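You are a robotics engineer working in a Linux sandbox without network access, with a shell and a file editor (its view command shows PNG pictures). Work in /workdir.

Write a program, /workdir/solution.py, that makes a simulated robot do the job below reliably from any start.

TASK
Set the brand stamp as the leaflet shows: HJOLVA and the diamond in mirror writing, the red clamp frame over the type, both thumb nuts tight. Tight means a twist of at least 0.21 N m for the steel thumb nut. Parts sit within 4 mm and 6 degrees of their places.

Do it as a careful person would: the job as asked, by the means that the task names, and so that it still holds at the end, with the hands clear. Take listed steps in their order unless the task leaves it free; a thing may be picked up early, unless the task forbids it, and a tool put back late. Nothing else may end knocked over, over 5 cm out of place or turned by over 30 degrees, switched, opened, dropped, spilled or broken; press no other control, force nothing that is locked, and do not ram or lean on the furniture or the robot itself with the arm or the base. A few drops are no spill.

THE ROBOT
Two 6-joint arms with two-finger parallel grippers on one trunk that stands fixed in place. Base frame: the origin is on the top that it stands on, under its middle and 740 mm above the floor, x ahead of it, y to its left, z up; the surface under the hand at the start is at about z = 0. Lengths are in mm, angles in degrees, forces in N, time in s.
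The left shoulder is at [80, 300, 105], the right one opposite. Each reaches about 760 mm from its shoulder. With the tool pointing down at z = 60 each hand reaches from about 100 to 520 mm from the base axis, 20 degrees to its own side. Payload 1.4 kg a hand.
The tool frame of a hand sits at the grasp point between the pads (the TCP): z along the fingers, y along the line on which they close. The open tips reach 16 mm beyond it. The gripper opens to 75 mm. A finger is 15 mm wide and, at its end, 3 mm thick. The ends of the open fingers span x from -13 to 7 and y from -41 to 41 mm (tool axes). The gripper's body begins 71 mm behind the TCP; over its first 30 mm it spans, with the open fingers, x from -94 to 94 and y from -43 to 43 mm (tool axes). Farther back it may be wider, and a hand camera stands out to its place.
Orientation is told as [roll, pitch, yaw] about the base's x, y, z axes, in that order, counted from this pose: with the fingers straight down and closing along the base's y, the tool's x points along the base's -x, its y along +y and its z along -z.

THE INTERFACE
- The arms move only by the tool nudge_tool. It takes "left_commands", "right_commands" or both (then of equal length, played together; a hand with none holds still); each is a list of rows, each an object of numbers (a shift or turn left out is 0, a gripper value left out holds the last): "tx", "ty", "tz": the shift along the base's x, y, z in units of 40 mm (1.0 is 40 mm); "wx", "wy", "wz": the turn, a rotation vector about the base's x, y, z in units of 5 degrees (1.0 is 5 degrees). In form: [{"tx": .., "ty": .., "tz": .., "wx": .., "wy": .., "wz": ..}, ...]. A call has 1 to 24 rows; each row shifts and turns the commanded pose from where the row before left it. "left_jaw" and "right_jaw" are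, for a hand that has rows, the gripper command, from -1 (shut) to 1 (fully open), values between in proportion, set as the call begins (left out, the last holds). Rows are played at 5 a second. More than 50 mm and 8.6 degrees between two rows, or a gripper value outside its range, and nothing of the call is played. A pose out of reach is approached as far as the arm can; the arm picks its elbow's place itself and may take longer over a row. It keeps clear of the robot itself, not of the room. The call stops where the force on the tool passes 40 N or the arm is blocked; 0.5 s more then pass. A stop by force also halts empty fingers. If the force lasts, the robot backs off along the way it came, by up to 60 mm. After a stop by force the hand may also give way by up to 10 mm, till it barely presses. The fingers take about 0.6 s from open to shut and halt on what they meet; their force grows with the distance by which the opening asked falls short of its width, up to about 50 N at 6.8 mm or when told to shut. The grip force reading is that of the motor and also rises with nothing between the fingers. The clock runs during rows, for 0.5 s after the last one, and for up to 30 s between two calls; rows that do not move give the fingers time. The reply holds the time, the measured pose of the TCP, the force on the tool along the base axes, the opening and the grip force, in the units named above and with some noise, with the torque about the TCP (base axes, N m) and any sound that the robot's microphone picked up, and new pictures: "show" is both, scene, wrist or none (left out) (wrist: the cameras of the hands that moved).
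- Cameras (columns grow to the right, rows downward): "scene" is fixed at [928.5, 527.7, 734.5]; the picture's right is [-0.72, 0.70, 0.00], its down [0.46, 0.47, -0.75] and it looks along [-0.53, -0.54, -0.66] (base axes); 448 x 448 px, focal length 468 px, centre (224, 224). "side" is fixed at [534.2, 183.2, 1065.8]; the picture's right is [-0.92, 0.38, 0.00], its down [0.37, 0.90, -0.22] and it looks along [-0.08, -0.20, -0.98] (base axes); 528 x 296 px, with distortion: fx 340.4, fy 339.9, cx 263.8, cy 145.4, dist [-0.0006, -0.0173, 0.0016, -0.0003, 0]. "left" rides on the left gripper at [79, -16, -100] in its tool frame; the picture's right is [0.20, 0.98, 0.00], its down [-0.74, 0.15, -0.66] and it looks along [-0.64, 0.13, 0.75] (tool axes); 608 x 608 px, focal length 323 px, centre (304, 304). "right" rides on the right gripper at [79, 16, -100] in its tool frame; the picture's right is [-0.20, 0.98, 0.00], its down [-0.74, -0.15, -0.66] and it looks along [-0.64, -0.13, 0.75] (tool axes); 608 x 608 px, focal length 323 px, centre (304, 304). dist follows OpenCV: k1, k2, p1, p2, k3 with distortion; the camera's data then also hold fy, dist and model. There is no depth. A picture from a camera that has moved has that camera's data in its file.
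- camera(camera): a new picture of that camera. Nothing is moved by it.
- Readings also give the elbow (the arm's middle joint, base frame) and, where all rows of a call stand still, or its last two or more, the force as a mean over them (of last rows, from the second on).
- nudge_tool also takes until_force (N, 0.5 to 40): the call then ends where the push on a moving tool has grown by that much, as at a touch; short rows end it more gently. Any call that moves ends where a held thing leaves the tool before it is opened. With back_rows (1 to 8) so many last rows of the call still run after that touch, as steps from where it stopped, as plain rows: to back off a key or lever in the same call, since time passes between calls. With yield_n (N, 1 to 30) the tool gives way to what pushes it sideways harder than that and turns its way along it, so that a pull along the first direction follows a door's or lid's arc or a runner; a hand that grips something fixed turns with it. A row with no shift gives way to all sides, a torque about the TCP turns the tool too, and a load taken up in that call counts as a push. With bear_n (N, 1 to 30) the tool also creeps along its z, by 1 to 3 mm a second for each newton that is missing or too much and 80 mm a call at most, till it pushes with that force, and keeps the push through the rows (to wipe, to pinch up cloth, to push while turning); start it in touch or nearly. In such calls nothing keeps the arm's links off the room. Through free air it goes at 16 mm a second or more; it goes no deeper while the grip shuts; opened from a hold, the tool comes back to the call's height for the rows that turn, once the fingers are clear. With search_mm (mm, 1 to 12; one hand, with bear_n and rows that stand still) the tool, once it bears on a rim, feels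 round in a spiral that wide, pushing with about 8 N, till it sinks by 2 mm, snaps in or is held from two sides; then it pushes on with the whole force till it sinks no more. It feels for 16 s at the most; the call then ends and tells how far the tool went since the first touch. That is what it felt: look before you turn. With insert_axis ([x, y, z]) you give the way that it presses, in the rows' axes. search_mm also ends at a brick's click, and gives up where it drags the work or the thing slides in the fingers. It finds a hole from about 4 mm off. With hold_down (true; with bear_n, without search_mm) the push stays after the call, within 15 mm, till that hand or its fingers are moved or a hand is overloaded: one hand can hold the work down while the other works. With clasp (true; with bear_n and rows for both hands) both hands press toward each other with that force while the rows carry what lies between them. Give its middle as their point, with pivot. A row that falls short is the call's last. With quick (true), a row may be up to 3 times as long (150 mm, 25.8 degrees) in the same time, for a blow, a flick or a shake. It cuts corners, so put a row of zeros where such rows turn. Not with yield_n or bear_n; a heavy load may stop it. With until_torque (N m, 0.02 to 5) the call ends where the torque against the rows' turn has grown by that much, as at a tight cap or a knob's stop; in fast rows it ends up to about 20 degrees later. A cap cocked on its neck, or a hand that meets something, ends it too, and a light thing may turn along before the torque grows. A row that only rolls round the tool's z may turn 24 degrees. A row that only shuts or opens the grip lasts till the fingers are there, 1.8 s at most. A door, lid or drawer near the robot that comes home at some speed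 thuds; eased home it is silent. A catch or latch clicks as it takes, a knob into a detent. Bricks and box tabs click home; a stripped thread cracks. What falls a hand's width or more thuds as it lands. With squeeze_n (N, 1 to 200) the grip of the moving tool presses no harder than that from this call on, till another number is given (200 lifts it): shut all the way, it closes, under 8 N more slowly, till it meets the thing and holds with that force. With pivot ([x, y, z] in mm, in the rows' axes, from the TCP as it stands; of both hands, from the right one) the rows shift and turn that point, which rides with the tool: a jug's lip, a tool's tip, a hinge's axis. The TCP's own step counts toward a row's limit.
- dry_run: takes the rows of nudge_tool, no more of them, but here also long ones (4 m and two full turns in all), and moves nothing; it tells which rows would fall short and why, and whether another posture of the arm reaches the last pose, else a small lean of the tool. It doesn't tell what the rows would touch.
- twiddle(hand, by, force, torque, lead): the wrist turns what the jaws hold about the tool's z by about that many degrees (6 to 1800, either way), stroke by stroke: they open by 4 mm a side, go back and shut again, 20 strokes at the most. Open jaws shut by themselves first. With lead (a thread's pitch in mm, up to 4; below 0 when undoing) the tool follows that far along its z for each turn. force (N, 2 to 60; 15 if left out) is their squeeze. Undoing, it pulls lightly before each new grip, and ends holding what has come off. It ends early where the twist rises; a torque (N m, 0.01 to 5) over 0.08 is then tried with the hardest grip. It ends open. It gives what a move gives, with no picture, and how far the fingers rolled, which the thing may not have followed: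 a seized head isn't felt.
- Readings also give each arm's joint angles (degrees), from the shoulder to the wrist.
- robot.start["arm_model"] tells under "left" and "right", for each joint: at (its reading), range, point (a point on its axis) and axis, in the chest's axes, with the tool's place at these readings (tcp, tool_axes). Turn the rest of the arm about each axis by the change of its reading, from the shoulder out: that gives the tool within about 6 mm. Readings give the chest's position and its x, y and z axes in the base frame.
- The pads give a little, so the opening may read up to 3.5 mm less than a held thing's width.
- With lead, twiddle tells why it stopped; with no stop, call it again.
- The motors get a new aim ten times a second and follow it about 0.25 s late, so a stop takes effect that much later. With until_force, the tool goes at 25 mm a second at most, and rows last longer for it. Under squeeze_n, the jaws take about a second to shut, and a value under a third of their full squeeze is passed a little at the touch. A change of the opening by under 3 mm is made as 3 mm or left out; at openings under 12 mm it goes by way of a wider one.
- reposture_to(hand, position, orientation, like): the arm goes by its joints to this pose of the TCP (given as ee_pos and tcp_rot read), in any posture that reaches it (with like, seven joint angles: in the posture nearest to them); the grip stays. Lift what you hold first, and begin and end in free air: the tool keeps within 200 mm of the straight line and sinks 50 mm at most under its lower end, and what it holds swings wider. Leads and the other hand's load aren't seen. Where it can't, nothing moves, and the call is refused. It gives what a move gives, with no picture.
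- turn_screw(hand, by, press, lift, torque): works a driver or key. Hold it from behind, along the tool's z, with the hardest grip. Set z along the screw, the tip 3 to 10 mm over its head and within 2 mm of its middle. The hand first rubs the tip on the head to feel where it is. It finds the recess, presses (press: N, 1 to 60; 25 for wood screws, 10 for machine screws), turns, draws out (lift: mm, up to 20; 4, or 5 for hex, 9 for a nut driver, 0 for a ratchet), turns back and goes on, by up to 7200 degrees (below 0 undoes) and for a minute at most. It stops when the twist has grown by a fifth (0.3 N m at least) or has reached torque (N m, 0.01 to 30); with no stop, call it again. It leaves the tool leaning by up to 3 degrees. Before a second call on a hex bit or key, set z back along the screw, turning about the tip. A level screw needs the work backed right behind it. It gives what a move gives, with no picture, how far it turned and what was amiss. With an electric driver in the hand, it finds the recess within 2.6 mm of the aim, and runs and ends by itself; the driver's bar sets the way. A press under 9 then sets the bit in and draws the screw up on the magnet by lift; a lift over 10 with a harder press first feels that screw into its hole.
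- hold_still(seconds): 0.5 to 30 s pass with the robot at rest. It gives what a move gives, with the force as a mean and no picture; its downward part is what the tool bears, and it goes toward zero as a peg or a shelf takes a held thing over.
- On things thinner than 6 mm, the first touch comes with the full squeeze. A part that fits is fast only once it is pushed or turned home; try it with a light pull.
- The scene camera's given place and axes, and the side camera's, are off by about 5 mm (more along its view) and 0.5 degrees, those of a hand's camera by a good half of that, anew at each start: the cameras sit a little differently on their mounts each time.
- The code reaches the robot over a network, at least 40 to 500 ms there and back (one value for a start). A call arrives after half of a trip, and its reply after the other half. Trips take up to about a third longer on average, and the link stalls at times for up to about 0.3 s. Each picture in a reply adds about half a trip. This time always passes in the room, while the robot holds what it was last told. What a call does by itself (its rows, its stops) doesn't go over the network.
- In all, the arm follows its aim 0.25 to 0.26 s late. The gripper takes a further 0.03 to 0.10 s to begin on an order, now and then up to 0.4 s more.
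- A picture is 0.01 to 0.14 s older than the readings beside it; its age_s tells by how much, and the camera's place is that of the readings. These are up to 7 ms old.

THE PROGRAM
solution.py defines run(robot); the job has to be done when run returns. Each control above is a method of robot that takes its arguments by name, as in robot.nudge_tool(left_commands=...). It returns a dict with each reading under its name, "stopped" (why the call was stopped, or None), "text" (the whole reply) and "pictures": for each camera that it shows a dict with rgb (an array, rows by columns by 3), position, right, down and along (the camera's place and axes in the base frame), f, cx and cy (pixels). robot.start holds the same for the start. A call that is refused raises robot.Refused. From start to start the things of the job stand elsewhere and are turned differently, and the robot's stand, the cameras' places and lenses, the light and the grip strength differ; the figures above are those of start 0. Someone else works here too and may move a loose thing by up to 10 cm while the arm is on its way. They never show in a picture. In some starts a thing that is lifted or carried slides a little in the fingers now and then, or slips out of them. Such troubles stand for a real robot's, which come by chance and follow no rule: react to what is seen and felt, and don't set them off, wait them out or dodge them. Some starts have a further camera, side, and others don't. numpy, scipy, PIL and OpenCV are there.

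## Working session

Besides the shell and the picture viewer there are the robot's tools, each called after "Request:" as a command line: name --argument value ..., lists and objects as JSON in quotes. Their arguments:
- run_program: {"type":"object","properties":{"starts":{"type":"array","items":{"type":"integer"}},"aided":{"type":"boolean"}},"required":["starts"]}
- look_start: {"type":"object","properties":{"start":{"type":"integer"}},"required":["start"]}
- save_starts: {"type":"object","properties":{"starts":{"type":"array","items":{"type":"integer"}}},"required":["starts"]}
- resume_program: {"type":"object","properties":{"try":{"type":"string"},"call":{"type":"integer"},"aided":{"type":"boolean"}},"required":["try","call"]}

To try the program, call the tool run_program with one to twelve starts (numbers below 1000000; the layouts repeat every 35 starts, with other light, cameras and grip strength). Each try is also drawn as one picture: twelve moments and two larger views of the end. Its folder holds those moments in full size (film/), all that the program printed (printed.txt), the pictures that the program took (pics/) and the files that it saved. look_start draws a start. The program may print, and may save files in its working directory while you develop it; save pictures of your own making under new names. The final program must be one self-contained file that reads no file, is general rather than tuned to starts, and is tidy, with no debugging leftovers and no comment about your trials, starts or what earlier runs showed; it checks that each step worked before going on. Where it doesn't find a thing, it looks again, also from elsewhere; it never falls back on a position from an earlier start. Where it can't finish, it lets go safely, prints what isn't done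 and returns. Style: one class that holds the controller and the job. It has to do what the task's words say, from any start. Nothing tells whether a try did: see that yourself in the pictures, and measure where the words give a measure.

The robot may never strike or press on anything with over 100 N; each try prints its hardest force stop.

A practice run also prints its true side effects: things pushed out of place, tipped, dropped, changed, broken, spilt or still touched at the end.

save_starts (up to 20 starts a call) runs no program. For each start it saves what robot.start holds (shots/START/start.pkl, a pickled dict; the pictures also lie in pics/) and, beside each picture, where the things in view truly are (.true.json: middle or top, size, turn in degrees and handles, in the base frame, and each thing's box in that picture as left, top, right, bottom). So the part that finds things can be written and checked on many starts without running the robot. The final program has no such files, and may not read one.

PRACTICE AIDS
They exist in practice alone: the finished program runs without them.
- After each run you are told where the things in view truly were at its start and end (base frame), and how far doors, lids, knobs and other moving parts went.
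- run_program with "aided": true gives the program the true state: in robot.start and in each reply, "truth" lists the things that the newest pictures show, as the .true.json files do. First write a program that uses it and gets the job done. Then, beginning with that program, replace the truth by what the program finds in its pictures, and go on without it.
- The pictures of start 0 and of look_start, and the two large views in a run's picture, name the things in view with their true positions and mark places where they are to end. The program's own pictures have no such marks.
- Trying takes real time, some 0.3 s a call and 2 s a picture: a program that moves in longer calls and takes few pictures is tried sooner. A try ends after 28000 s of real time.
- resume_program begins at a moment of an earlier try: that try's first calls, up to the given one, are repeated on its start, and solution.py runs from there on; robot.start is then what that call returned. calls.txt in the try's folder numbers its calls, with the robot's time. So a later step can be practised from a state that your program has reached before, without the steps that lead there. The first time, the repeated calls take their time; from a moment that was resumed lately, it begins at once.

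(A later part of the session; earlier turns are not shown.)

```bash
cd /workdir; sed -n 880,1259p src/f_job.py; cat src/g_dbg.py
```

```text
        self.line(side, first, 3)
        tip = shift(FRAME_END * np.sign(-way[0, 2, 0]))  #dbg
        self.say("  rake", untwist(self.tool(side) @ self.in_hand @ tip))  #dbg
        self.line(side, last, 5)
        self.say("  rake", untwist(self.tool(side) @ self.in_hand @ tip))  #dbg
        move = (last - first)[:3, 3]
        self.enter(far, shift(*move - 25 * unit(move)) @ before)
        self.line(side, shift(*-15 * unit(move)) @ last, 5)
        self.line(side, above(shift(*-15 * unit(move)) @ last), 6)
        self.inspect(far)
        return False

    # ------------------------------------------------------------ fitting the parts
    def chase_near(self, point):
        """The chase's pose as the newest picture shows it round one of its points."""
        fit = self.measure("chase", [self.pose("chase")], [2, 2, 2, .6, .6, .6], (4, 2.5), known=True)
        seen = self.camera() @ fit.pose if fit else self.pose("chase")
        level = turn(2, yaw_of(seen))
        self.say("  chase", app(seen, point) - app(self.pose("chase"), point), "%.2f" % (yaw_of(inv(self.pose("chase")) @ seen)), fit and fit.count)  #dbg
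        return shift(*app(seen, point) - app(level, point)) @ level

    def confirm_chase(self, side, point):
        """Makes sure that the chase is where it was, and measures its pose round one of its points."""
        before, sure, self.confirmed = self.pose("chase"), self.confirmed == "chase", None
        if not ("chase" in self.look(side, "chase") or sure or any(map(self.follow, reversed(self.seated)))):
            self.inspect("chase")
            raise RuntimeError("the chase was not seen under the hand")
        if np.abs(untwist(inv(before) @ self.pose("chase"))).max() > 12:
            raise RuntimeError("the chase has been moved")
        return self.chase_near(point)

    def hover(self, side, goal, height, asides=((0, 0),)):
        """Brings the held part over its goal and measures both. Returns the chase's pose."""
        self.target = side, self.pose("chase") @ goal @ inv(self.in_hand)
        tools = self.pose("chase") @ shift(*np.transpose(asides), height - goal[2, 3]) @ goal @ inv(self.in_hand)
        q = self.joints_for(side, tools)
        gap = clearance(arm_balls(side, q, self.calibration[side], self.balls(side, self.opening(side))), self.room(side))
        score = np.minimum(leeway(q), 10) + np.minimum(np.nan_to_num(gap), 10)
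        self.travel(side, q[score.argmax()])
        return self.confirm_chase(side, goal[:3, 3])

    def held_on(self, side, chase):
        return inv(chase) @ self.tool(side) @ self.in_hand

    def fit_type(self, side, name, goal):
        """Tilts a type into the pocket along one wall, stands it up and pushes it against the row."""
        way_round, last = turn(2, yaw_of(goal)), name == list(WIDTH)[-1]
        packed = goal[0, 3]
        gap = 5 if last else min(5 + overhang(name, way_round @ inv(self.in_hand)), (POCKET_END - packed - WIDTH[name] / 2) / 2)
        chase = self.hover(side, shift(gap) @ goal, 60)

        def tool(x, inside_wall, z, tilt, wall):
            return (chase @ shift(x, wall * (POCKET_SIDE - inside_wall), z) @ turn(0, -wall * tilt) @ shift(0, -wall * FOOT)
                    @ way_round @ inv(self.in_hand))

        wall = max((-1, 1), key=lambda w: leeway(self.joints_for(side, tool(packed, 3.5, RIM + 6, 6, w))))
        x, down, to_wall, to_row = packed + gap, np.array([0, 0, -2.]), 1.5 * wall * chase[:3, 1], -chase[:3, 0]
        self.line(side, tool(x, 3.5, 50, 6, wall))
        self.settle(side, 1.5, 3)
        self.line(side, tool(x, 3.5, RIM + 6, 6, wall), 5)
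        self.settle(side, 1)
        self.say("  hover", untwist(self.held_on(side, chase)), "x %.1f" % x)  #dbg
        if last:
            x, down = packed, down + 1.5 * to_row
            self.line(side, tool(x, 3.5, RIM + 5, 6, wall), 1.5, force=1.5 * to_row)
        self.line(side, tool(x, 3.5, RIM - 5, 6, wall), 2, force=down * [1, 1, 0])
        self.line(side, tool(x, 0, RIM - 5, 6, wall), 1, force=down)
        self.push(side, down + to_wall)
        self.say("  wall", untwist(self.held_on(side, chase)))  #dbg
        self.line(side, tool(x, 0, FLOOR, 0, wall), 2, force=down + to_wall)
        self.push(side, [0, 0, -4])
        self.press_home(side, chase, FLOOR + 3.5, name)
        if not last:
            packed = sum(list(WIDTH.values())[:list(WIDTH).index(name)]) + WIDTH[name] / 2 - POCKET_END
            self.line(side, tool(packed, .3, FLOOR, 0, wall), 1.5, force=[0, 0, -1.5])
            self.push(side, [0, 0, -1.5] + to_row * (2.5 + .6 * len(self.seated)))
        self.say("  packed", untwist(self.held_on(side, chase)), "x %.1f" % packed)  #dbg
        self.seated[name] = shift(packed, 0, FLOOR) @ way_round
        self.let_go(side, 35)

    def press_home(self, side, chase, height, name):
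        """Works the held part down until its foot is below a height on the chase."""
        along, tool = np.array([chase[:3, 0], .35 * chase[:3, 1]]), true_tool(side, self.goal[side], self.calibration[side])
        for aside, *wiggle in [(0, 1.5, 4), (1.8, 4, 2, along), (-1.8, 4, 2, along), (3.6, 3, 4.5), (-3.6, 3, 4.5),
                               (0, 6.5, 2, along), (0, 4.5, 5), (0,)]:
            self.say("  down", untwist(self.held_on(side, chase)))  #dbg
            if height - 25 < self.held_on(side, chase)[2, 3] < height:
                return
            if wiggle:
                self.line(side, shift(*aside * along[0]) @ tool, .6, force=[0, 0, -2.5])
                self.wiggle(side, *wiggle)
        raise RuntimeError(f"the {name} does not go down")

    def fit_frame(self, side, goal):
        """Hooks the frame's window on one side of the type, levels it and lowers it over the studs."""
        chase = self.hover(side, goal, HOVER, ((0, 55), (0, -55), (0, 35), (0, -35)))
        middle = (self.seated["H"][0, 3] + WIDTH["H"] / 2 - POCKET_END) / 2

        def tool(x, aside, z, tilt, wall):
            return chase @ shift(x, wall * aside, z) @ turn(0, -wall * tilt) @ turn(2, yaw_of(goal)) @ inv(self.in_hand)

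        wall = max((-1, 1), key=lambda w: leeway(self.joints_for(side, tool(0, 4, 54, 10, w))))
        to_type = -wall * chase[:3, 1]
        self.line(side, tool(middle, 4, HOVER, 5, wall))
        self.line(side, tool(middle, 4, 54, 10, wall), 4)
        self.settle(side)
        self.say("  hover", untwist(self.held_on(side, chase)))  #dbg
        self.line(side, tool(middle, 4, 42, 10, wall), 2)
        self.line(side, tool(middle, 0, 41, 10, wall), 1, force=[0, 0, -1])
        self.push(side, 1.5 * to_type + [0, 0, -2])
        self.say("  wall", untwist(self.held_on(side, chase)))  #dbg
        x = -np.clip(self.held_on(side, chase)[0, 3] - middle, -3, 3)
        self.line(side, tool(x, 0, 38, 0, wall), 1.5, force=.5 * to_type + [0, 0, -1.5])
        self.line(side, tool(x, 0, 32, 0, wall), 2, force=[0, 0, -2])
        self.press_home(side, chase, 35, "frame")
        self.line(side, tool(0, 0, RIM, 0, wall), 2, force=[0, 0, -3])
        self.press_home(side, chase, RIM + 3.5, "frame")
        self.seated["frame"] = goal
        self.let_go(side, RELEASE["frame"])

    def fit_nut(self, side, name, goal):
        """Feels the tip of the stud with the nut's rim, then lowers the nut until it has sunk below that height."""
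        chase = self.hover(side, goal, HOVER)

        def lower(aside, depth, drift):
            """Lowers the nut from above a point beside the stud. Returns how far it has strayed on the way."""
            tool = chase @ goal @ inv(self.in_hand) @ shift(*aside)
            self.line(side, shift(*-drift, 9) @ tool, 4)
            self.settle(side, .7)
            self.say("  hover", untwist(self.held_on(side, chase)))  #dbg
            self.line(side, shift(*-drift, STUD_TOP - THREAD_START - depth) @ tool, 1.5)
            self.say("  land ", untwist(self.held_on(side, chase)))  #dbg
            strayed = (self.tool(side) - tool)[:2, 3]
            self.push(side, [0, 0, -2])
            self.say("  touch", untwist(self.held_on(side, chase)))  #dbg
            return np.clip(drift + .7 * strayed, -3, 3)

        self.line(side, chase @ shift(z=15) @ goal @ inv(self.in_hand))
        drift = lower((0, 8.5 * SIDE[side]), 3, np.zeros(2))
        miss = STUD_TOP - self.held_on(side, chase)[2, 3]
        if abs(miss) > 6:
            raise RuntimeError(f"the {name} has missed its stud")
        ray, up = unit(self.in_hand[:3, 3] - self.mount(side)[:3, 3]), self.tool(side)[2, :3]
        doubt = ray * (ray @ up) + .25 * up                   # a picture tells least along its line of sight
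        self.in_hand = shift(*doubt * miss / (doubt @ up)) @ self.in_hand
        self.line(side, shift(z=6) @ self.tool(side), 3)
        for aside in [(0, 0), (0, 0), *arc(0, 0, 1.8, 1.8, 0, 270, 4), *arc(0, 0, 3.4, 3.4, 45, 345, 6)]:
            drift = lower(aside, 5, drift)
            for sideways in (1.4, 2.3, None):
                x, y, z = (self.held_on(side, chase) - goal)[:3, 3]
                if z < 2 and np.hypot(x, y) < 4.5:
                    self.seated[name] = shift(*goal[:3, 3])
                    self.let_go(side, RELEASE[name])
                    return
                if sideways:
                    self.wiggle(side, sideways, 2.5)
                    self.say("  wiggled", untwist(self.held_on(side, chase)))  #dbg
        raise RuntimeError(f"the {name} does not go onto its stud")

    def seen_in_place(self, side, name):
        """Whether a part of the stamp is seen to sit right, and its pose if it is seen at all."""
        pose, used = None, []
        for attempt in range(3):
            if attempt:
                points = app(self.pose(name), SHAPE[name].middle + SHAPE[name].half * grid(*[(-1, 1)] * 3))
                self.look_at(points, np.ones(len(points)), used)
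            else:
                self.look(side)
                used.append((side, self.view.joints))
            if fit := self.follow(name):
                pose = self.camera() @ fit.pose
                place = self.chase_near(self.seated[name][:3, 3]) @ self.seated[name]
                miss = untwist(inv(place) @ pose)
                ray = unit(SHAPE[name].middle - app(inv(place), self.camera()[:3, 3]))
                self.say("  seat", name, miss, "q %.2f n %d" % (fit.quality, fit.count), "ray %.1f" % (miss[:3] @ ray))  #dbg
                miss[:3] -= ray * np.clip(miss[2] / ray[2], -1.5, 5)
                if np.all(np.abs(miss) < [9 if name in WIDTH else 3.5, 3.5, 2.5, 5, 5, 5]):
                    self.seated[name][0, 3] += miss[0] * self.seated[name][0, 0] * (name in WIDTH)
                    return True, pose
        return False, pose

    def check_seat(self, side, name):
        right, pose = self.seen_in_place(side, name)
        if not right:
            self.forget(name)
            if pose is not None:
                self.astray[name] = pose
            raise RuntimeError(f"the {name} does not sit right")

    def put_right(self, name):
        """One move toward having all other parts on the map and standing on the table. Returns whether they are."""
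        self.search(LOOSE)
        for other in self.astray:
            if other != name and self.grip_options(other):
                self.fetch(other)
                return False
        return True

    def bring(self, name):
        """One move of a part toward its place in the stamp. Returns whether it is there."""
        if name in self.seated:
            return True
        if self.held != name and not (self.put_right(name) and (name not in WIDTH or self.draw_part(name))):
            return False
        goal = self.fetch(name, self.fitting_effort)
        if goal is None:
            return False
        side, self.lane = self.working, []
        self.say("FIT", name)  #dbg
        if name in WIDTH:
            self.fit_type(side, name, goal)
        elif name in NUTS:
            self.fit_nut(side, name, goal)
        else:
            self.fit_frame(side, goal)
        self.check_seat(side, name)
        return True

    # ------------------------------------------------------------ turning the nuts
    def choose_stroke(self, name):
        """The arm, its lean and the angles between which it can turn a nut farthest."""
        angles, options = np.arange(0, 720, 8), []
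        for side in SIDE:
            for lean in LEANS[2:]:
                tools = [self.pose("chase") @ shift(self.stud[name], 0, z + 2) @ grip_pose(name, angles, lean) for z in (NUT_HOME, THREAD_START)]
                cost = sum(self.effort(side, t, RELEASE[name], self.room(side, [name])) for t in tools)
                cost[1:][~(np.abs(np.diff(self.joints_for(side, tools[0]), axis=0)).max(1) < 25)] = np.inf
                for count in range(4, 24):
                    sums = np.lib.stride_tricks.sliding_window_view(cost, count).mean(1)
                    i = sums.argmin()
                    options.append((sums[i] + (lean / 14) ** 2 + 300 / count, side, lean, angles[i + count - 1], angles[i]))
        cost, *choice = min(options)
        if np.isinf(cost):
            raise LookupError(f"the {name} cannot be turned from here")
        self.say("STROKE", name, "%.1f" % cost, choice)  #dbg
        return choice

    def grip_nut(self, side, name, squeeze):
        self.wait(side, 4, opening=0, squeeze_n=squeeze)
        if abs(self.opening(side) - 27.3) > 2.5:
            raise RuntimeError(f"the fingers did not get hold of the {name}")

    def twist_on(self, side, point):
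        """The torque with which an upright axis through a point resists a clockwise turn of the hand."""
        lever = (self.tool(side)[:3, 3] - point) / 1000
        return self.reply[side + "_ft_torque"][2] + np.cross(lever, self.reply[side + "_ft_force"])[2]

    def pull_tight(self, side, name, joints_at, angle):
        """Turns a nut on in steps so small that the twist cannot overshoot. Returns whether it has come tight."""
        self.glide(side, joints_at(angle - np.arange(2, 9, 2)))
        self.wait(side, 3)
        axis, turned, twist_now = self.pose(name)[:3, 3], 8, 0
        friction = self.twist_on(side, axis)
        self.grip_nut(side, name, 200)
        while turned < 60 and (turned < 25 or twist_now > .08):
            turned += max((TWIST - twist_now) / STIFFNESS[5], .6)
            self.glide(side, joints_at([angle - turned] * 2), force=[0, 0, -1])
            twist_now = self.twist_on(side, axis) - friction
            self.say("  twist %.1f %.2f (%.2f)" % (turned, twist_now, friction))  #dbg
            if twist_now > TWIST:
                return True
        return False

    def tighten(self, name):
        """Runs a nut down stroke by stroke, with a light grip, and then pulls it tight."""
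        side, lean, start, end = self.choose_stroke(name)
        angles, stud = np.linspace(start, end, int((start - end) / 7.9) + 1), self.stud[name]
        self.approach(side, self.pose(name) @ grip_pose(name, start, lean), 35, RELEASE[name])
        self.look(side)
        chase, resists = self.chase_near([stud, 0, NUT_HOME]), False

        def tool_at(angle):
            return chase @ shift(stud, 0, self.seated[name][2, 3] + 2) @ grip_pose(name, np.asarray(angle), lean)

        def joints_at(angle):
            return self.joints_for(side, tool_at(angle))

        self.line(side, above(tool_at(start), 14))
        self.settle(side, 1.2, 3)
        self.line(side, tool_at(start), 4)
        for count in range(int(3600 / (start - end)) + 4):
            if count % 4 == 3:
                self.restate_aim(side)
            self.settle(side, 1.5, 3)
            if resists:
                if self.pull_tight(side, name, joints_at, start):
                    break
                resists = False
            else:
                self.grip_nut(side, name, 25)
                try:
                    self.glide(side, joints_at(angles[1:]), force=[0, 0, -2 if count < 2 else -1], until_torque=.16)
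                    resists = self.twist_on(side, self.pose(name)[:3, 3]) > .2
                except RuntimeError as stop:
                    self.say("  STOP", stop)  #dbg
                    resists = True
                self.say("  stroke", count, self.reply[side + "_ft_torque"], untwist(inv(tool_at(end)) @ self.tool(side)))  #dbg
            reached = norm(joints_at(angles) - self.goal[side]).argmin()
            self.seated[name][2, 3] = max(self.seated[name][2, 3] - PITCH * (start - angles[reached]) / 360, NUT_HOME)
            self.wait(side, 1, opening=RELEASE[name])
            self.glide(side, joints_at(angles[reached::-1]))
        else:
            raise RuntimeError(f"the {name} does not come tight")
        self.let_go(side, RELEASE[name])
        run_down = self.seated[name][2, 3] < NUT_HOME + .8
        self.seated[name][2, 3] = NUT_HOME
        if not (self.seen_in_place(side, name)[0] or run_down):
            raise RuntimeError(f"the {name} has jammed above the frame")
        self.tight.add(name)
        return True

    # ------------------------------------------------------------ the whole job
    def recover(self):
        """After a step has failed: frees the hand and lifts it, with its part if it still holds one."""
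        side = self.working
        if side is None:
            return
        self.wait(side, 2)
        if self.held and self.opening(side) < 15:
            self.last_at[self.held], self.held = self.tool(side)[:2, 3], None
        if not self.held and self.tool(side)[2, 3] < 70:
            self.wait(side, 3, opening=min(self.opening(side) + 10, 75))
        self.rise(side)

    def persist(self, step, name=None):
        """Repeats a step until it reports success, by other ways where one has failed."""
        failed = False
        for _ in range(25):
            self.target = None
            self.checkpoint(name)  #dbg
            try:
                if failed:
                    self.recover()
                if step(name):
                    return
                failed = False
            except (RuntimeError, self.robot.Refused) as trouble:
                print(f"Trying again: {trouble}.")
                self.say("TROUBLE", trouble)  #dbg
                self.failures += [self.target] if self.target else []
                failed = True
        raise LookupError(f"the {name or 'last step'} has failed too often")

    def clear_hands(self, _):
        if self.held:
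            self.put_down()
        self.park()
        return True

    def assemble(self):
        for side in SIDE:
            self.first[side] = self.joints(side), np.array(self.reply[side + "_ee_pos"])
            self.take_over(side)
        self.persist(self.survey, "survey")
        self.persist(self.draw_chase, "chase")
        for name in WIDTH:
            self.persist(self.bring, name)
        for name in NUTS:
            self.persist(self.draw_part, name)
        self.persist(self.bring, "frame")
        self.search(NUTS)
        along = [(inv(self.pose("chase")) @ self.pose(name))[0, 3] for name in NUTS]
        self.stud = dict(zip(NUTS, (-STUD, STUD) if along[0] < along[1] else (STUD, -STUD)))
        for name in NUTS:
            self.persist(lambda nut: self.bring(nut) and self.tighten(nut), name)

    def set_stamp(self):
        for work in (self.assemble, lambda: self.persist(self.clear_hands)):
            try:
                work()
            except (LookupError, RuntimeError, self.robot.Refused) as trouble:
                print(f"Giving up: {trouble}.")
        self.audit()  #dbg
        left = [f"the {name} is not set" for name in LOOSE[1:] if name not in self.seated]
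        left += [f"the {name} is not tight" for name in NUTS if name in self.seated and name not in self.tight]
        print(f"Not done: {', '.join(left)}." if left else "The stamp is set.")


def run(robot):
    Typesetter(robot).set_stamp()
import pickle
np.set_printoptions(precision=1,suppress=True,linewidth=170)
_log=open('log.txt','w',buffering=1)
def _say(self,*a): print('%4.0f'%self.reply['t'],*a,file=_log)
Typesetter.say=_say
def _keep(self):
    self.n=getattr(self,'n',0)+1;v=self.view
    for t in self.reply.get('truth',[]): self.__dict__.setdefault('tr',{})[t['name']+(str([round(c/40) for c in t['centre'][:2]]) if 'nut' in t['name'] else '')]=t
    pickle.dump(dict(t=self.reply['t'],side=v.side,joints=v.joints,free=np.packbits(v.free),cal=self.calibration,held=self.held,in_hand=self.in_hand,seated=self.seated,poses={n:self.pose(n) for n in self.spot},leaflet=self.leaflet,truth=self.reply.get('truth'),width=self.opening(v.side)),open('v%03d.pkl'%self.n,'wb'))
Typesetter.keep=_keep
def _audit(self):
    self.say('MAP',{n:self.spots[i].round(1).tolist() for n,i in self.spot.items()})
    for s in SIDE: self.say('CAL',s,self.calibration[s].round(2).tolist())
    self.say('SD',np.sqrt(np.diag(self.covariance))[:34].round(2).tolist())
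Typesetter.audit=_audit
class _Rec:
    def __init__(s,r,j): s._r=r;s._j=j;s.n=0;s.Refused=r.Refused;s.start=r.start
    def __getattr__(s,k):
        def call(**kw):
            s.n+=1;r=getattr(s._r,k)(**kw)
            for l in r['text'].splitlines():
                if any(w in l.lower() for w in ('sound','heard','microphone','thud','click','crack')): print('%4.0f'%r.get('t',0),'SOUND',l[:150],file=_log)
            return r
        return call
_init=Typesetter.__init__
def _init2(self,robot): _init(self,_Rec(robot,self))
Typesetter.__init__=_init2
def _checkpoint(self,name):
    self.say('CHECKPOINT',self.robot.n,name)
    pickle.dump({k:([tuple(s) for s in v] if k=='sightings' else v) for k,v in self.__dict__.items() if k not in('robot','reply','view','tr')},open('c%04d.pkl'%self.robot.n,'wb'))
Typesetter.checkpoint=_checkpoint
_play=Typesetter.play;_jl=open('joints.txt','w',buffering=1)
def _play2(self,side,aims,opening=None,show='none',**o):
    import sys
    _play(self,side,aims,opening,show,**o)
    print(repr((sys._getframe(1).f_code.co_name,sys._getframe(2).f_code.co_name,round(self.reply['t'],1),side,len(aims),self.held,*[np.round(a,3).tolist() for a in (self.aim[side],self.reading(side),self.goal[side],self.joints(side))])),file=_jl)
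Typesetter.play=_play2
```

```bash
cd /workdir; cat src/a_math.py src/b_arm.py src/c_shapes.py
```

```text
from collections import namedtuple
from contextlib import suppress
from functools import partial

import cv2
import numpy as np
from scipy.spatial.transform import Rotation


# ---------------------------------------------------------------- poses (4 x 4, mm and degrees)
def norm(v):
    return np.linalg.norm(v, axis=-1)


def unit(v):
    return v / np.maximum(norm(v), 1e-9)[..., None]


def pose_of(rotation, position):
    rotation, position = np.asarray(rotation, float), np.asarray(position, float)
    pose = np.zeros(np.broadcast_shapes(rotation.shape[:-2], position.shape[:-1]) + (4, 4))
    pose[..., :3, :3], pose[..., :3, 3], pose[..., 3, 3] = rotation, position, 1
    return pose


def shift(x=0., y=0., z=0.):
    return pose_of(np.eye(3), np.stack(np.broadcast_arrays(x, y, z), -1))


def turn(axis, degrees):
    """A turn about the x (0), y (1) or z (2) axis."""
    angle = np.radians(np.asarray(degrees, float))
    pose, j, k = np.zeros(angle.shape + (4, 4)), (axis + 1) % 3, (axis + 2) % 3
    pose[..., axis, axis] = pose[..., 3, 3] = 1
    pose[..., j, j] = pose[..., k, k] = np.cos(angle)
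    pose[..., k, j], pose[..., j, k] = np.sin(angle), -np.sin(angle)
    return pose


def planar(x, y, yaw):
    return shift(x, y) @ turn(2, yaw)


def yaw_of(pose):
    return np.degrees(np.arctan2(pose[..., 1, 0], pose[..., 0, 0]))


def inv(pose):
    back = np.swapaxes(pose[..., :3, :3], -1, -2)
    return pose_of(back, -(back @ pose[..., :3, 3:])[..., 0])


def app(pose, points):
    place = pose[..., None, :3, 3] if pose.ndim > 2 else pose[:3, 3]
    return np.asarray(points, float) @ np.swapaxes(pose[..., :3, :3], -1, -2) + place


def twist(step):
    """The pose of a shift and a rotation vector."""
    step = np.asarray(step, float)
    return pose_of(Rotation.from_rotvec(step[..., 3:], degrees=True).as_matrix(), step[..., :3])


def untwist(pose):
    return np.concatenate([pose[..., :3, 3], Rotation.from_matrix(pose[..., :3, :3]).as_rotvec(degrees=True)], -1)


def between(a, b, count):
    """Evenly spaced poses on the straight way from a to b, without a."""
    return a @ twist(np.linspace(0, 1, count + 1)[1:, None] * untwist(inv(a) @ b))


def grid(*axes):
    return np.stack(np.meshgrid(*axes, indexing="ij"), -1).reshape(-1, len(axes)).astype(float)


# ---------------------------------------------------------------- the arms
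SIDE = {"left": 1, "right": -1}
FEET = np.array([(60, 300), (60, -300)])
DOWN = turn(1, 180)
TOOL = shift(166.4, 0, -44) @ turn(1, 90)
MOUNT = {"left": twist([78.8, -16.2, -99.8, -34.357, -27.962, 74.714]),
         "right": twist([78.8, 16.2, -99.8, -29.513, -36.254, 96.824])}
LOW, HIGH = np.array([-115., -35, 4, -88, -88, -118]), np.array([115., 112, 160, 88, 88, 118])
AXES = 2, 1, 1, 1, 2, 0
LINK_MASS = 1.24, .85, .46, .35, .6
LINK_CENTRE = (0, 0, 132), (120, 0, 50), (55, 0, 25), (0, 0, 0), (70, 0, -10)
STIFFNESS = np.radians([80, 80, 80, 10, 10, 10])          # N m a degree
FRICTION = np.array([.36, .3, 1.1, .82, .87, .73])        # degrees by which a joint trails its aim
FRICTION_BY_LOAD = np.array([0, .12, 0, 0, 0, 0])
DROOP = np.array([0, .025, .03, .2, 1, 0])                # degrees a N m that the readings show
BEND = np.array([0, .04, .04, .42, 1.22, .19])            # degrees a N m that they do not show
PLAY = np.array([.18, .06, .02, .04, .06, .08])

# An arm's calibration: joint zeros (6), shift (3) and tilt (2) of its foot, shift (3) and turn (3) of its camera.
CALIBRATION = np.array([0, .35, 0, 0, 0, 0, 0, 0, 0, 0, -.9, 0, 0, 0, 0, 0, 0])
CALIBRATION_SD = np.array([.5, .5, .4, 2, 1.5, 3.5, 12, 12, 6, .35, .4, 2.2, 2.2, 3.5, .2, .2, .2])


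def links(side, q):
    q = np.asarray(q, float)
    frames = [shift(60, 300 * SIDE[side], 105) @ turn(2, q[..., 0])]
    for j, offset in enumerate([(20, 0, 0), (0, 0, 264), (245, 0, 60), (74, 0, 0), (0, 0, 0)], 1):
        frames.append(frames[-1] @ shift(*offset) @ turn(AXES[j], q[..., j] - 90 * (j == 2)))
    return frames


def forward(side, q):
    return links(side, q)[-1] @ TOOL


def inverse(side, pose):
    """Joint angles for a tool pose as the motors read it; NaN out of reach."""
    wrist = pose @ inv(TOOL)
    x, y, z = np.moveaxis(wrist[..., :3, 3] - [60, 300 * SIDE[side], 105], -1, 0)
    q0 = np.degrees(np.arctan2(y, x))
    m = turn(2, -q0) @ wrist
    pitch = np.arctan2(-m[..., 2, 0], m[..., 0, 0])
    out, up = np.hypot(x, y) - 20 - 74 * np.cos(pitch), z + 74 * np.sin(pitch)
    d, upper, fore = np.hypot(out, up), 264, np.hypot(245, 60)
    with np.errstate(invalid="ignore"):
        q1 = np.degrees(np.arctan2(out, up) - np.arccos((d * d + upper ** 2 - fore ** 2) / (2 * d * upper)))
        q2 = np.degrees(np.arccos((d * d - upper ** 2 - fore ** 2) / (2 * upper * fore)) + np.arctan2(60, 245))
    return np.stack([q0, q1, q2, np.degrees(pitch) - q1 - q2 + 90, np.degrees(np.arcsin(np.clip(m[..., 1, 0], -1, 1))),
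                     np.degrees(np.arctan2(-m[..., 1, 2], m[..., 1, 1]))], -1)


def leeway(q):
    """Degrees left to the nearest joint limit or to the stretched elbow."""
    room = np.minimum(np.minimum(q - LOW, HIGH - q).min(-1), (q[..., 2] - 22) / 2)
    return np.nan_to_num(room, nan=-99)


def remoteness(points):
    """How far points lie from the nearer arm's foot."""
    return norm(points[..., None, :2] - FEET).min(-1)


def awkwardness(points):
    """By how much points lie too far from the nearer arm, or too near to it, for an easy grip."""
    return np.maximum(np.abs(remoteness(points) - 355) - 185, 0)


def torques(frames, point, force, joints=6):
    """What a force at a point does to the first joints, in N m."""
    return np.stack([(np.cross(point - f[..., :3, 3], force) * f[..., :3, AXES[j]]).sum(-1) / 1000 * (j < joints)
                     for j, f in enumerate(frames)], -1)


def own_weight(side, q):
    frames = links(side, q)
    return sum(torques(frames, (frames[k] @ shift(*centre))[..., :3, 3], [0, 0, -9.81 * mass], k + 1)
               for k, (mass, centre) in enumerate(zip(LINK_MASS, LINK_CENTRE), 1))


def aim_for_force(side, q, force):
    """How far the aim has to lie beyond the joints for the tool to push with this force."""
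    frames = links(side, q)
    return torques(frames, (frames[-1] @ TOOL)[..., :3, 3], force) / STIFFNESS


def rows_through(tools):
    """The robot's command rows that lead from the first pose through the others."""
    steps = np.c_[np.diff(tools[:, :3, 3], axis=0) / 40, untwist(tools[1:] @ inv(tools[:-1]))[:, 3:] / 5]
    return [dict(zip(("tx", "ty", "tz", "wx", "wy", "wz"), step)) for step in steps.tolist()]


def foot_error(side, calibration):
    foot = shift(60, 300 * SIDE[side])
    return foot @ twist(np.r_[calibration[6:11], 0]) @ inv(foot)


def true_tool(side, q, calibration):
    return foot_error(side, calibration) @ forward(side, q + calibration[:6])


def true_mount(side, calibration):
    return MOUNT[side] @ twist(calibration[11:])


# ---------------------------------------------------------------- the parts
TABLE, DARK, YELLOW, BRASS, RED, STEEL, INK = range(7)
COLOUR = np.array([[140, 140, 140], [42, 46, 58], [191, 161, 45], [160, 135, 75],
                   [130, 12, 10], [100, 105, 125], [23, 22, 45]], float)
WIDTH = {"diamond": 18, "A": 29, "V": 26, "L": 22, "O": 28, "J": 20, "H": 25}      # in the leaflet's order
EITHER_WAY_ROUND = "diamond", "O", "H", "frame"
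NUTS = "nut 1", "nut 2"
FOOT, FACE, GLYPH_TOP = 17, 34.5, 36                     # a type: half its foot's length, and its heights
WAIST, BACK_TILT = 21, 98.8                              # where it is held, and its tilt when it lies on its back
POCKET_END, POCKET_SIDE, FLOOR, RIM = 85.3, 17.3, 10, 18
FRAME_END = 136
STUD, STUD_TOP, THREAD_START, NUT_HOME, PITCH = 120, 39, 34.5, 27, 1.25

Shape = namedtuple("Shape", "boxes cylinders ink lines middle half")


def arc(x, y, a, b, start, end, count):
    return [(x + a * np.cos(t), y + b * np.sin(t)) for t in np.radians(np.linspace(start, end, count))]


def mirrored(half):
    return half + [(-x, y) for x, y in half[::-1] if x]


def shape_of(boxes=(), cylinders=(), glyph=()):
    """A part made of boxes (x0, x1, y0, y1, z0, z1, material), upright cylinders and a raised glyph."""
    lines, ink = [], None
    for x0, x1, y0, y1, z0, z1, _ in boxes:
        lines += [[(x0, y, z), (x1, y, z)] for y in (y0, y1) for z in (z0, z1)]
        lines += [[(x, y0, z), (x, y1, z)] for x in (x0, x1) for z in (z0, z1)]
        lines += [[(x, y, z0), (x, y, z1)] for x in (x0, x1) for y in (y0, y1)]
    for x, y, r, z0, z1, _ in cylinders:
        ring = arc(x, y, r, r, 0, 360, 17 if r < 8 else 41)
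        lines += [[(*a, z), (*b, z)] for a, b in zip(ring, ring[1:]) for z in ([z1] if z1 - z0 < 1 else [z0, z1])]
    if glyph:
        lines += [[(*a, z), (*b, z)] for loop in glyph for a, b in zip(loop, loop[1:] + loop[:1]) for z in (FACE, GLYPH_TOP)]
        ink = np.zeros((641, 641), np.uint8)
        cv2.fillPoly(ink, [np.round(np.array(loop) * 320 + 5120).astype(np.int32) for loop in glyph], 1, shift=4)
    lines = np.array(lines, float)
    low, high = lines.min((0, 1)), lines.max((0, 1))
    return Shape(np.array(boxes, float), np.array(cylinders, float), ink, lines, (low + high) / 2, (high - low) / 2)


GLYPH = {
    "diamond": [mirrored([(0, 9.7), (7.1, 0), (0, -9.7)])],
    "A": [mirrored([(3.4, 10.7), (12.8, -10.7), (6.6, -10.7), (4.9, -7)]), mirrored([(0, 4.4), (3.1, -2.8)])],
    "V": [mirrored([(0, -3.9), (5.3, 10.65), (11.2, 10.65), (3.2, -10.65)])],
    "L": [[(3.2, 10.6), (9.1, 10.6), (9.1, -10.6), (-9.1, -10.6), (-9.1, -6.2), (3.2, -6.2)]],
    "O": [arc(0, 0, 12.25, 10.7, 0, 342, 20), arc(0, 0, 6.1, 6.5, 0, 336, 15)],
    "J": [[(-2.1, 10.55), (-8.3, 10.55)] + arc(-.15, -4.35, 8.15, 6.45, 180, 360, 9) + arc(.1, -4.35, 2.15, 1.9, 360, 180, 5)],
    "H": [mirrored([(4.9, 2.35), (4.9, 10.7), (10.75, 10.7), (10.75, -10.7), (4.9, -10.7), (4.9, -2.35)])],
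}
SHAPE = {name: shape_of([(.1 - w / 2, w / 2 - .1, -FOOT, FOOT, 0, 7.8, BRASS), (.1 - w / 2, w / 2 - .1, -12.87, 12.87, 7.8, FACE, BRASS)],
                        glyph=[[(.99 * x, .99 * y) for x, y in loop] for loop in GLYPH[name]]) for name, w in WIDTH.items()}
SHAPE["chase"] = shape_of(
    [(-142, 142, POCKET_SIDE, 37.5, 0, RIM, DARK), (-142, 142, -37.5, -POCKET_SIDE, 0, RIM, DARK),
     (-142, -POCKET_END, -POCKET_SIDE, POCKET_SIDE, 0, RIM, DARK), (POCKET_END, 142, -POCKET_SIDE, POCKET_SIDE, 0, RIM, DARK),
     (-POCKET_END, POCKET_END, -POCKET_SIDE, POCKET_SIDE, 0, FLOOR, DARK), (-110.3, 110.3, -38.5, -30.6, 4.8, 18.3, YELLOW)],
    [(x, 0, 3.9, RIM, STUD_TOP - .4, STEEL) for x in (-STUD, STUD)])
SHAPE["frame"] = shape_of(
    [(-136, 136, 13.6, 27, 0, 9, RED), (-136, 136, -27, -13.6, 0, 9, RED),
     (-136, -86, -13.6, 13.6, 0, 9, RED), (86, 136, -13.6, 13.6, 0, 9, RED)],
    [(x, 0, 4.6, 9, 9.02, DARK) for x in (-STUD, STUD)])
SHAPE.update(dict.fromkeys(NUTS, shape_of(cylinders=[(0, 0, 14, 0, 12, STEEL), (0, 0, 4.4, 12, 12.02, INK)])))


def corners_of(name):
    return np.array([grid(box[0:2], box[2:4], box[4:6]) for box in SHAPE[name].boxes])


def lying(name, rotations):
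    """The poses of a type that touches the table, turned so, with its waist over the origin."""
    poses = rotations @ shift(z=-WAIST)
    return shift(z=-app(poses, corners_of(name).reshape(-1, 3))[..., 2].min(-1)) @ poses


def hit(shape, eye, rays):
    """Depth, material and face where each ray first meets a shape."""
    rays = np.where(np.abs(rays) < 1e-9, 1e-9, rays)
    hits = []
    for box in shape.boxes:
        a, b = (box[0:6:2] - eye) / rays, (box[1:6:2] - eye) / rays
        enter = np.minimum(a, b)
        hits.append((enter.max(1), enter.max(1) < np.maximum(a, b).min(1), box[6], enter.argmax(1)))
    for x, y, r, z0, z1, material in shape.cylinders:
        off = eye[:2] - [x, y]
        a, b = (rays[:, :2] ** 2).sum(1), rays[:, :2] @ off
        root = np.sqrt(np.maximum(b * b - a * (off @ off - r * r), 0))
        caps = (np.array([[z0], [z1]]) - eye[2]) / rays[:, 2]
        t = np.maximum((-b - root) / a, caps.min(0))
        hits.append((t, t < np.minimum((root - b) / a, caps.max(0)), material, np.where(t > caps.min(0), 3, 2)))
    for z in () if shape.ink is None else (FACE + .01, GLYPH_TOP):
        t = (z - eye[2]) / rays[:, 2]
        x, y = np.clip(np.round((eye[:2] + t[:, None] * rays[:, :2]) * 20 + 320), 0, 640).astype(int).T
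        hits.append((t, shape.ink[y, x] > 0, INK, np.full(len(rays), 2)))
    depth = np.array([np.where(met & (t > 0), t, np.inf) for t, met, _, _ in hits])
    first, every = depth.argmin(0), np.arange(len(rays))
    return depth[first, every], np.array([h[2] for h in hits], int)[first], np.array([h[3] for h in hits])[first, every]


def edge_points(shape, eye, step):
    """Points and directions along all edges, spaced by the angle `step` as seen from `eye`."""
    lines = [shape.lines]
    for x, y, r, z0, z1, _ in shape.cylinders:
        toward = np.arctan2(eye[1] - y, eye[0] - x)
        spread = np.arccos(r / max(r, np.hypot(eye[1] - y, eye[0] - x)))
        lines += [[[(x + r * np.cos(a), y + r * np.sin(a), z) for z in (z0, z1)]]
                  for a in (toward - spread, toward + spread) if z1 - z0 >= 1]
    lines = np.concatenate(lines)
    along = lines[:, 1] - lines[:, 0]
    count = np.clip(norm(along) / (step * norm(lines.mean(1) - eye)), 1, 70).astype(int)
    i = np.repeat(np.arange(len(lines)), count)
    t = (np.arange(len(i)) - (np.cumsum(count) - count)[i] + .5) / count[i]
    return lines[i, 0] + t[:, None] * along[i], unit(along)[i]


# ---------------------------------------------------------------- fitting a part's edges to a wrist picture
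FOCAL, CENTRE, SIZE = 322.7, 303.5, 608
View = namedtuple("View", "side joints image free")
Fit = namedtuple("Fit", "pose info quality count")


def contrast_table():
    """For each pair of materials, the colour direction in which their common edge shows."""
    step = COLOUR[None] - COLOUR[:, None]
    for m in (YELLOW, BRASS, RED):
        step[TABLE, m] -= step[TABLE, m].mean()
        step[m, TABLE] = -step[TABLE, m]
    return unit(step)


CONTRAST = contrast_table()
TINT_BOOST = np.float32(2.4 * np.eye(3) - .63)           # weighs tint more than brightness


def project(points):
    return points[..., :2] / np.maximum(points[..., 2:], 1e-3) * FOCAL + CENTRE


def rays_of(pixels):
    return np.concatenate([(pixels - CENTRE) / FOCAL, np.ones_like(pixels[..., :1], float)], -1)


def lookup(image, pixels):
    """The picture's values at a table of pixel positions; zero outside it."""
    return cv2.remap(image, np.clip(pixels, -9, 2 * SIZE).astype(np.float32), None, cv2.INTER_LINEAR)


def inside(mask, pixels):
    x, y = np.moveaxis(np.clip(np.round(pixels), 0, SIZE - 1).astype(int), -1, 0)
    return mask[y, x] * (np.abs(pixels - CENTRE) < CENTRE - 4).all(-1)


def cast(scene, pixels):
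    """What each pixel would show of a scene of (shape, pose in the camera) pairs."""
    rays = rays_of(pixels)
    depth, material, face = np.full(len(rays), 1e5), np.full(len(rays), TABLE), np.full(len(rays), -1)
    for shape, pose in scene:
        near = np.nonzero(norm(np.cross(rays, app(pose, shape.middle))) < norm(shape.half) * norm(rays))[0]
        if len(near):
            back = inv(pose)
            t, m, f = hit(shape, back[:3, 3], rays[near] @ back[:3, :3].T)
            first = t < depth[near]
            depth[near[first]], material[near[first]], face[near[first]] = t[first], m[first], f[first]
    return depth, material, face


def visible_edges(view, shape, pose, others):
    """Edge points in view: their places on the part, normals in the picture and materials on both sides."""
    points, along = edge_points(shape, inv(pose)[:3, 3], 4 / FOCAL)
    seen = app(pose, points)
    pixels = project(seen)
    tangent = project(app(pose, points + .1 * along)) - pixels
    ok = (seen[:, 2] > 25) & inside(view.free, pixels) & (norm(tangent) * seen[:, 2] > .02 * FOCAL)
    points, seen, pixels, normal = points[ok], seen[ok], pixels[ok], unit(tangent[ok])[:, ::-1] * [-1, 1]
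    probes = np.vstack([pixels + k * normal for k in (-2.5, -.3, .3, 2.5)])
    z, m, f = (a.reshape(4, -1) for a in cast([(shape, pose), *others], probes))
    ok = (np.abs(np.minimum(z[1], z[2]) - seen[:, 2]) < 1.5) & (m[0] == m[1]) & (m[2] == m[3])
    ok &= (m[1] != m[2]) | ((f[0] == f[1]) & (f[2] == f[3]) & ((f[1] != f[2]) | (np.abs(z[1] - z[2]) > 3)))
    return points[ok], normal[ok], m[1][ok], m[2][ok]


def edge_profiles(image, pixels, normal, a, b, reach):
    """How strongly the expected edge shows at each offset across it. Soft edges, as of shadows, count little."""
    offsets = np.arange(-reach - 3, reach + 3.01, .5)
    line = np.clip(pixels[:, None] + offsets[:, None] * normal[:, None], 1.5, SIZE - 2.5)
    colours = sum(lookup(image, line + k * normal[:, None, ::-1] * [1, -1]) for k in (-1.3, 0, 1.3)) / 3
    slope = colours[:, 4:] - colours[:, :-4]
    brass = ((a == BRASS) | (b == BRASS))[:, None]
    slope = slope[:, 4:-4] - (slope[:, :-8] + slope[:, 8:]) * np.where(brass, 0, .36)[..., None]
    shade = np.where(brass, np.clip(260 / (colours[:, :-12] + colours[:, 12:] + 1).mean(-1), 1, 3), 1)
    signed = np.maximum((slope * CONTRAST[a, b][:, None]).sum(-1), .3 * norm(slope) * brass) * shade
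    either_way = ((a == STEEL) | (b == STEEL) | (np.minimum(a, b) == TABLE) & (a + b == DARK))[:, None]
    return offsets[6:-6], np.where(either_way, norm(slope @ TINT_BOOST), np.where((a == b)[:, None], norm(slope), signed))


def nearest_peaks(offsets, profile, expected, width):
    peak = np.zeros_like(profile)
    peak[:, 1:-1] = profile[:, 1:-1] * ((profile[:, 1:-1] >= profile[:, :-2]) & (profile[:, 1:-1] > profile[:, 2:]))
    j = np.clip((peak * np.exp(-.5 * ((offsets - expected[:, None]) / width) ** 2)).argmax(1), 1, len(offsets) - 2)
    i = np.arange(len(j))
    left, top, right = profile[i, j - 1], profile[i, j], profile[i, j + 1]
    return offsets[j] + np.clip(.25 * (left - right) / np.minimum(left - 2 * top + right, -1e-6), -.5, .5), peak[i, j]


def fit_edges(view, shape, pose, spread, others=(), reaches=(8, 4, 2.5)):
    """Moves a part's pose in the camera, by about `spread` at most, until its edges lie on the picture's."""
    start, prior = pose, np.diag(1 / np.square(spread, dtype=float))
    for reach in reaches:
        points, normal, a, b = visible_edges(view, shape, pose, others)
        trust = np.where((a == b) & (a != STEEL), .2, 1)
        trust *= np.where((points[:, 2] < .1) & (np.minimum(a, b) == TABLE) & np.isin(a + b, (DARK, STEEL, RED)), .15, 1)
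        if (trust == 1).sum() < 10:
            return None
        first = project(app(pose, points))
        offsets, profile = edge_profiles(view.image, first, normal, a, b, reach + 1)
        for k in (1, .7, .5, .35):
            seen = app(pose, points)
            now = ((project(seen) - first) * normal).sum(1)
            found, strength = nearest_peaks(offsets, profile, now, reach * k)
            miss = found - now
            weights = trust * strength ** 2 / (strength ** 2 + 200) / (1 + (miss / (.35 * reach * k + .4)) ** 2)
            slope = np.c_[normal, -(normal * seen[:, :2]).sum(1) / seen[:, 2]] * (FOCAL / seen[:, 2:]) @ pose[:3, :3]
            jacobian = np.c_[slope, np.radians(np.cross(points, slope))]
            info = (jacobian.T * weights) @ jacobian
            pull = jacobian.T @ (weights * miss) - prior @ untwist(inv(start) @ pose)
            pose = pose @ twist(np.linalg.solve(info + prior, pull))
    good = ((np.abs(miss) < 1.3) & (strength > 9))[trust == 1]
    return Fit(pose, info, good.sum() / max(len(good), 1), len(good))


def best_fit(view, shape, poses, spread, others=(), reaches=(8, 5, 3, 2.5)):
    """The best fit from several starting poses, the likeliest first."""
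    best = None
    for pose in poses:
        fit = fit_edges(view, shape, pose, spread, others, reaches)
        if fit and (best is None or fit.quality > best.quality + .02):
            best = fit
        if best and best.quality > .95:
            break
    return best


def fit_weight(fit, shape):
    """The matrix that turns a fit's error, as a twist of the part, into standard deviations."""
    eye = inv(fit.pose)[:3, 3] - shape.middle
    pixel = norm(eye) / FOCAL
    spread = .5 * np.linalg.inv(fit.info / (1 + fit.count / 60) + 1e-4 * np.eye(6))
    spread[:3, :3] += np.outer(eye, eye) * (.15 * pixel / min(norm(shape.half), 60)) ** 2
    spread += np.diag(np.square([.25 + .3 * pixel] * 3 + [.12] * 3))
    return np.linalg.cholesky(np.linalg.inv(spread)).T
```

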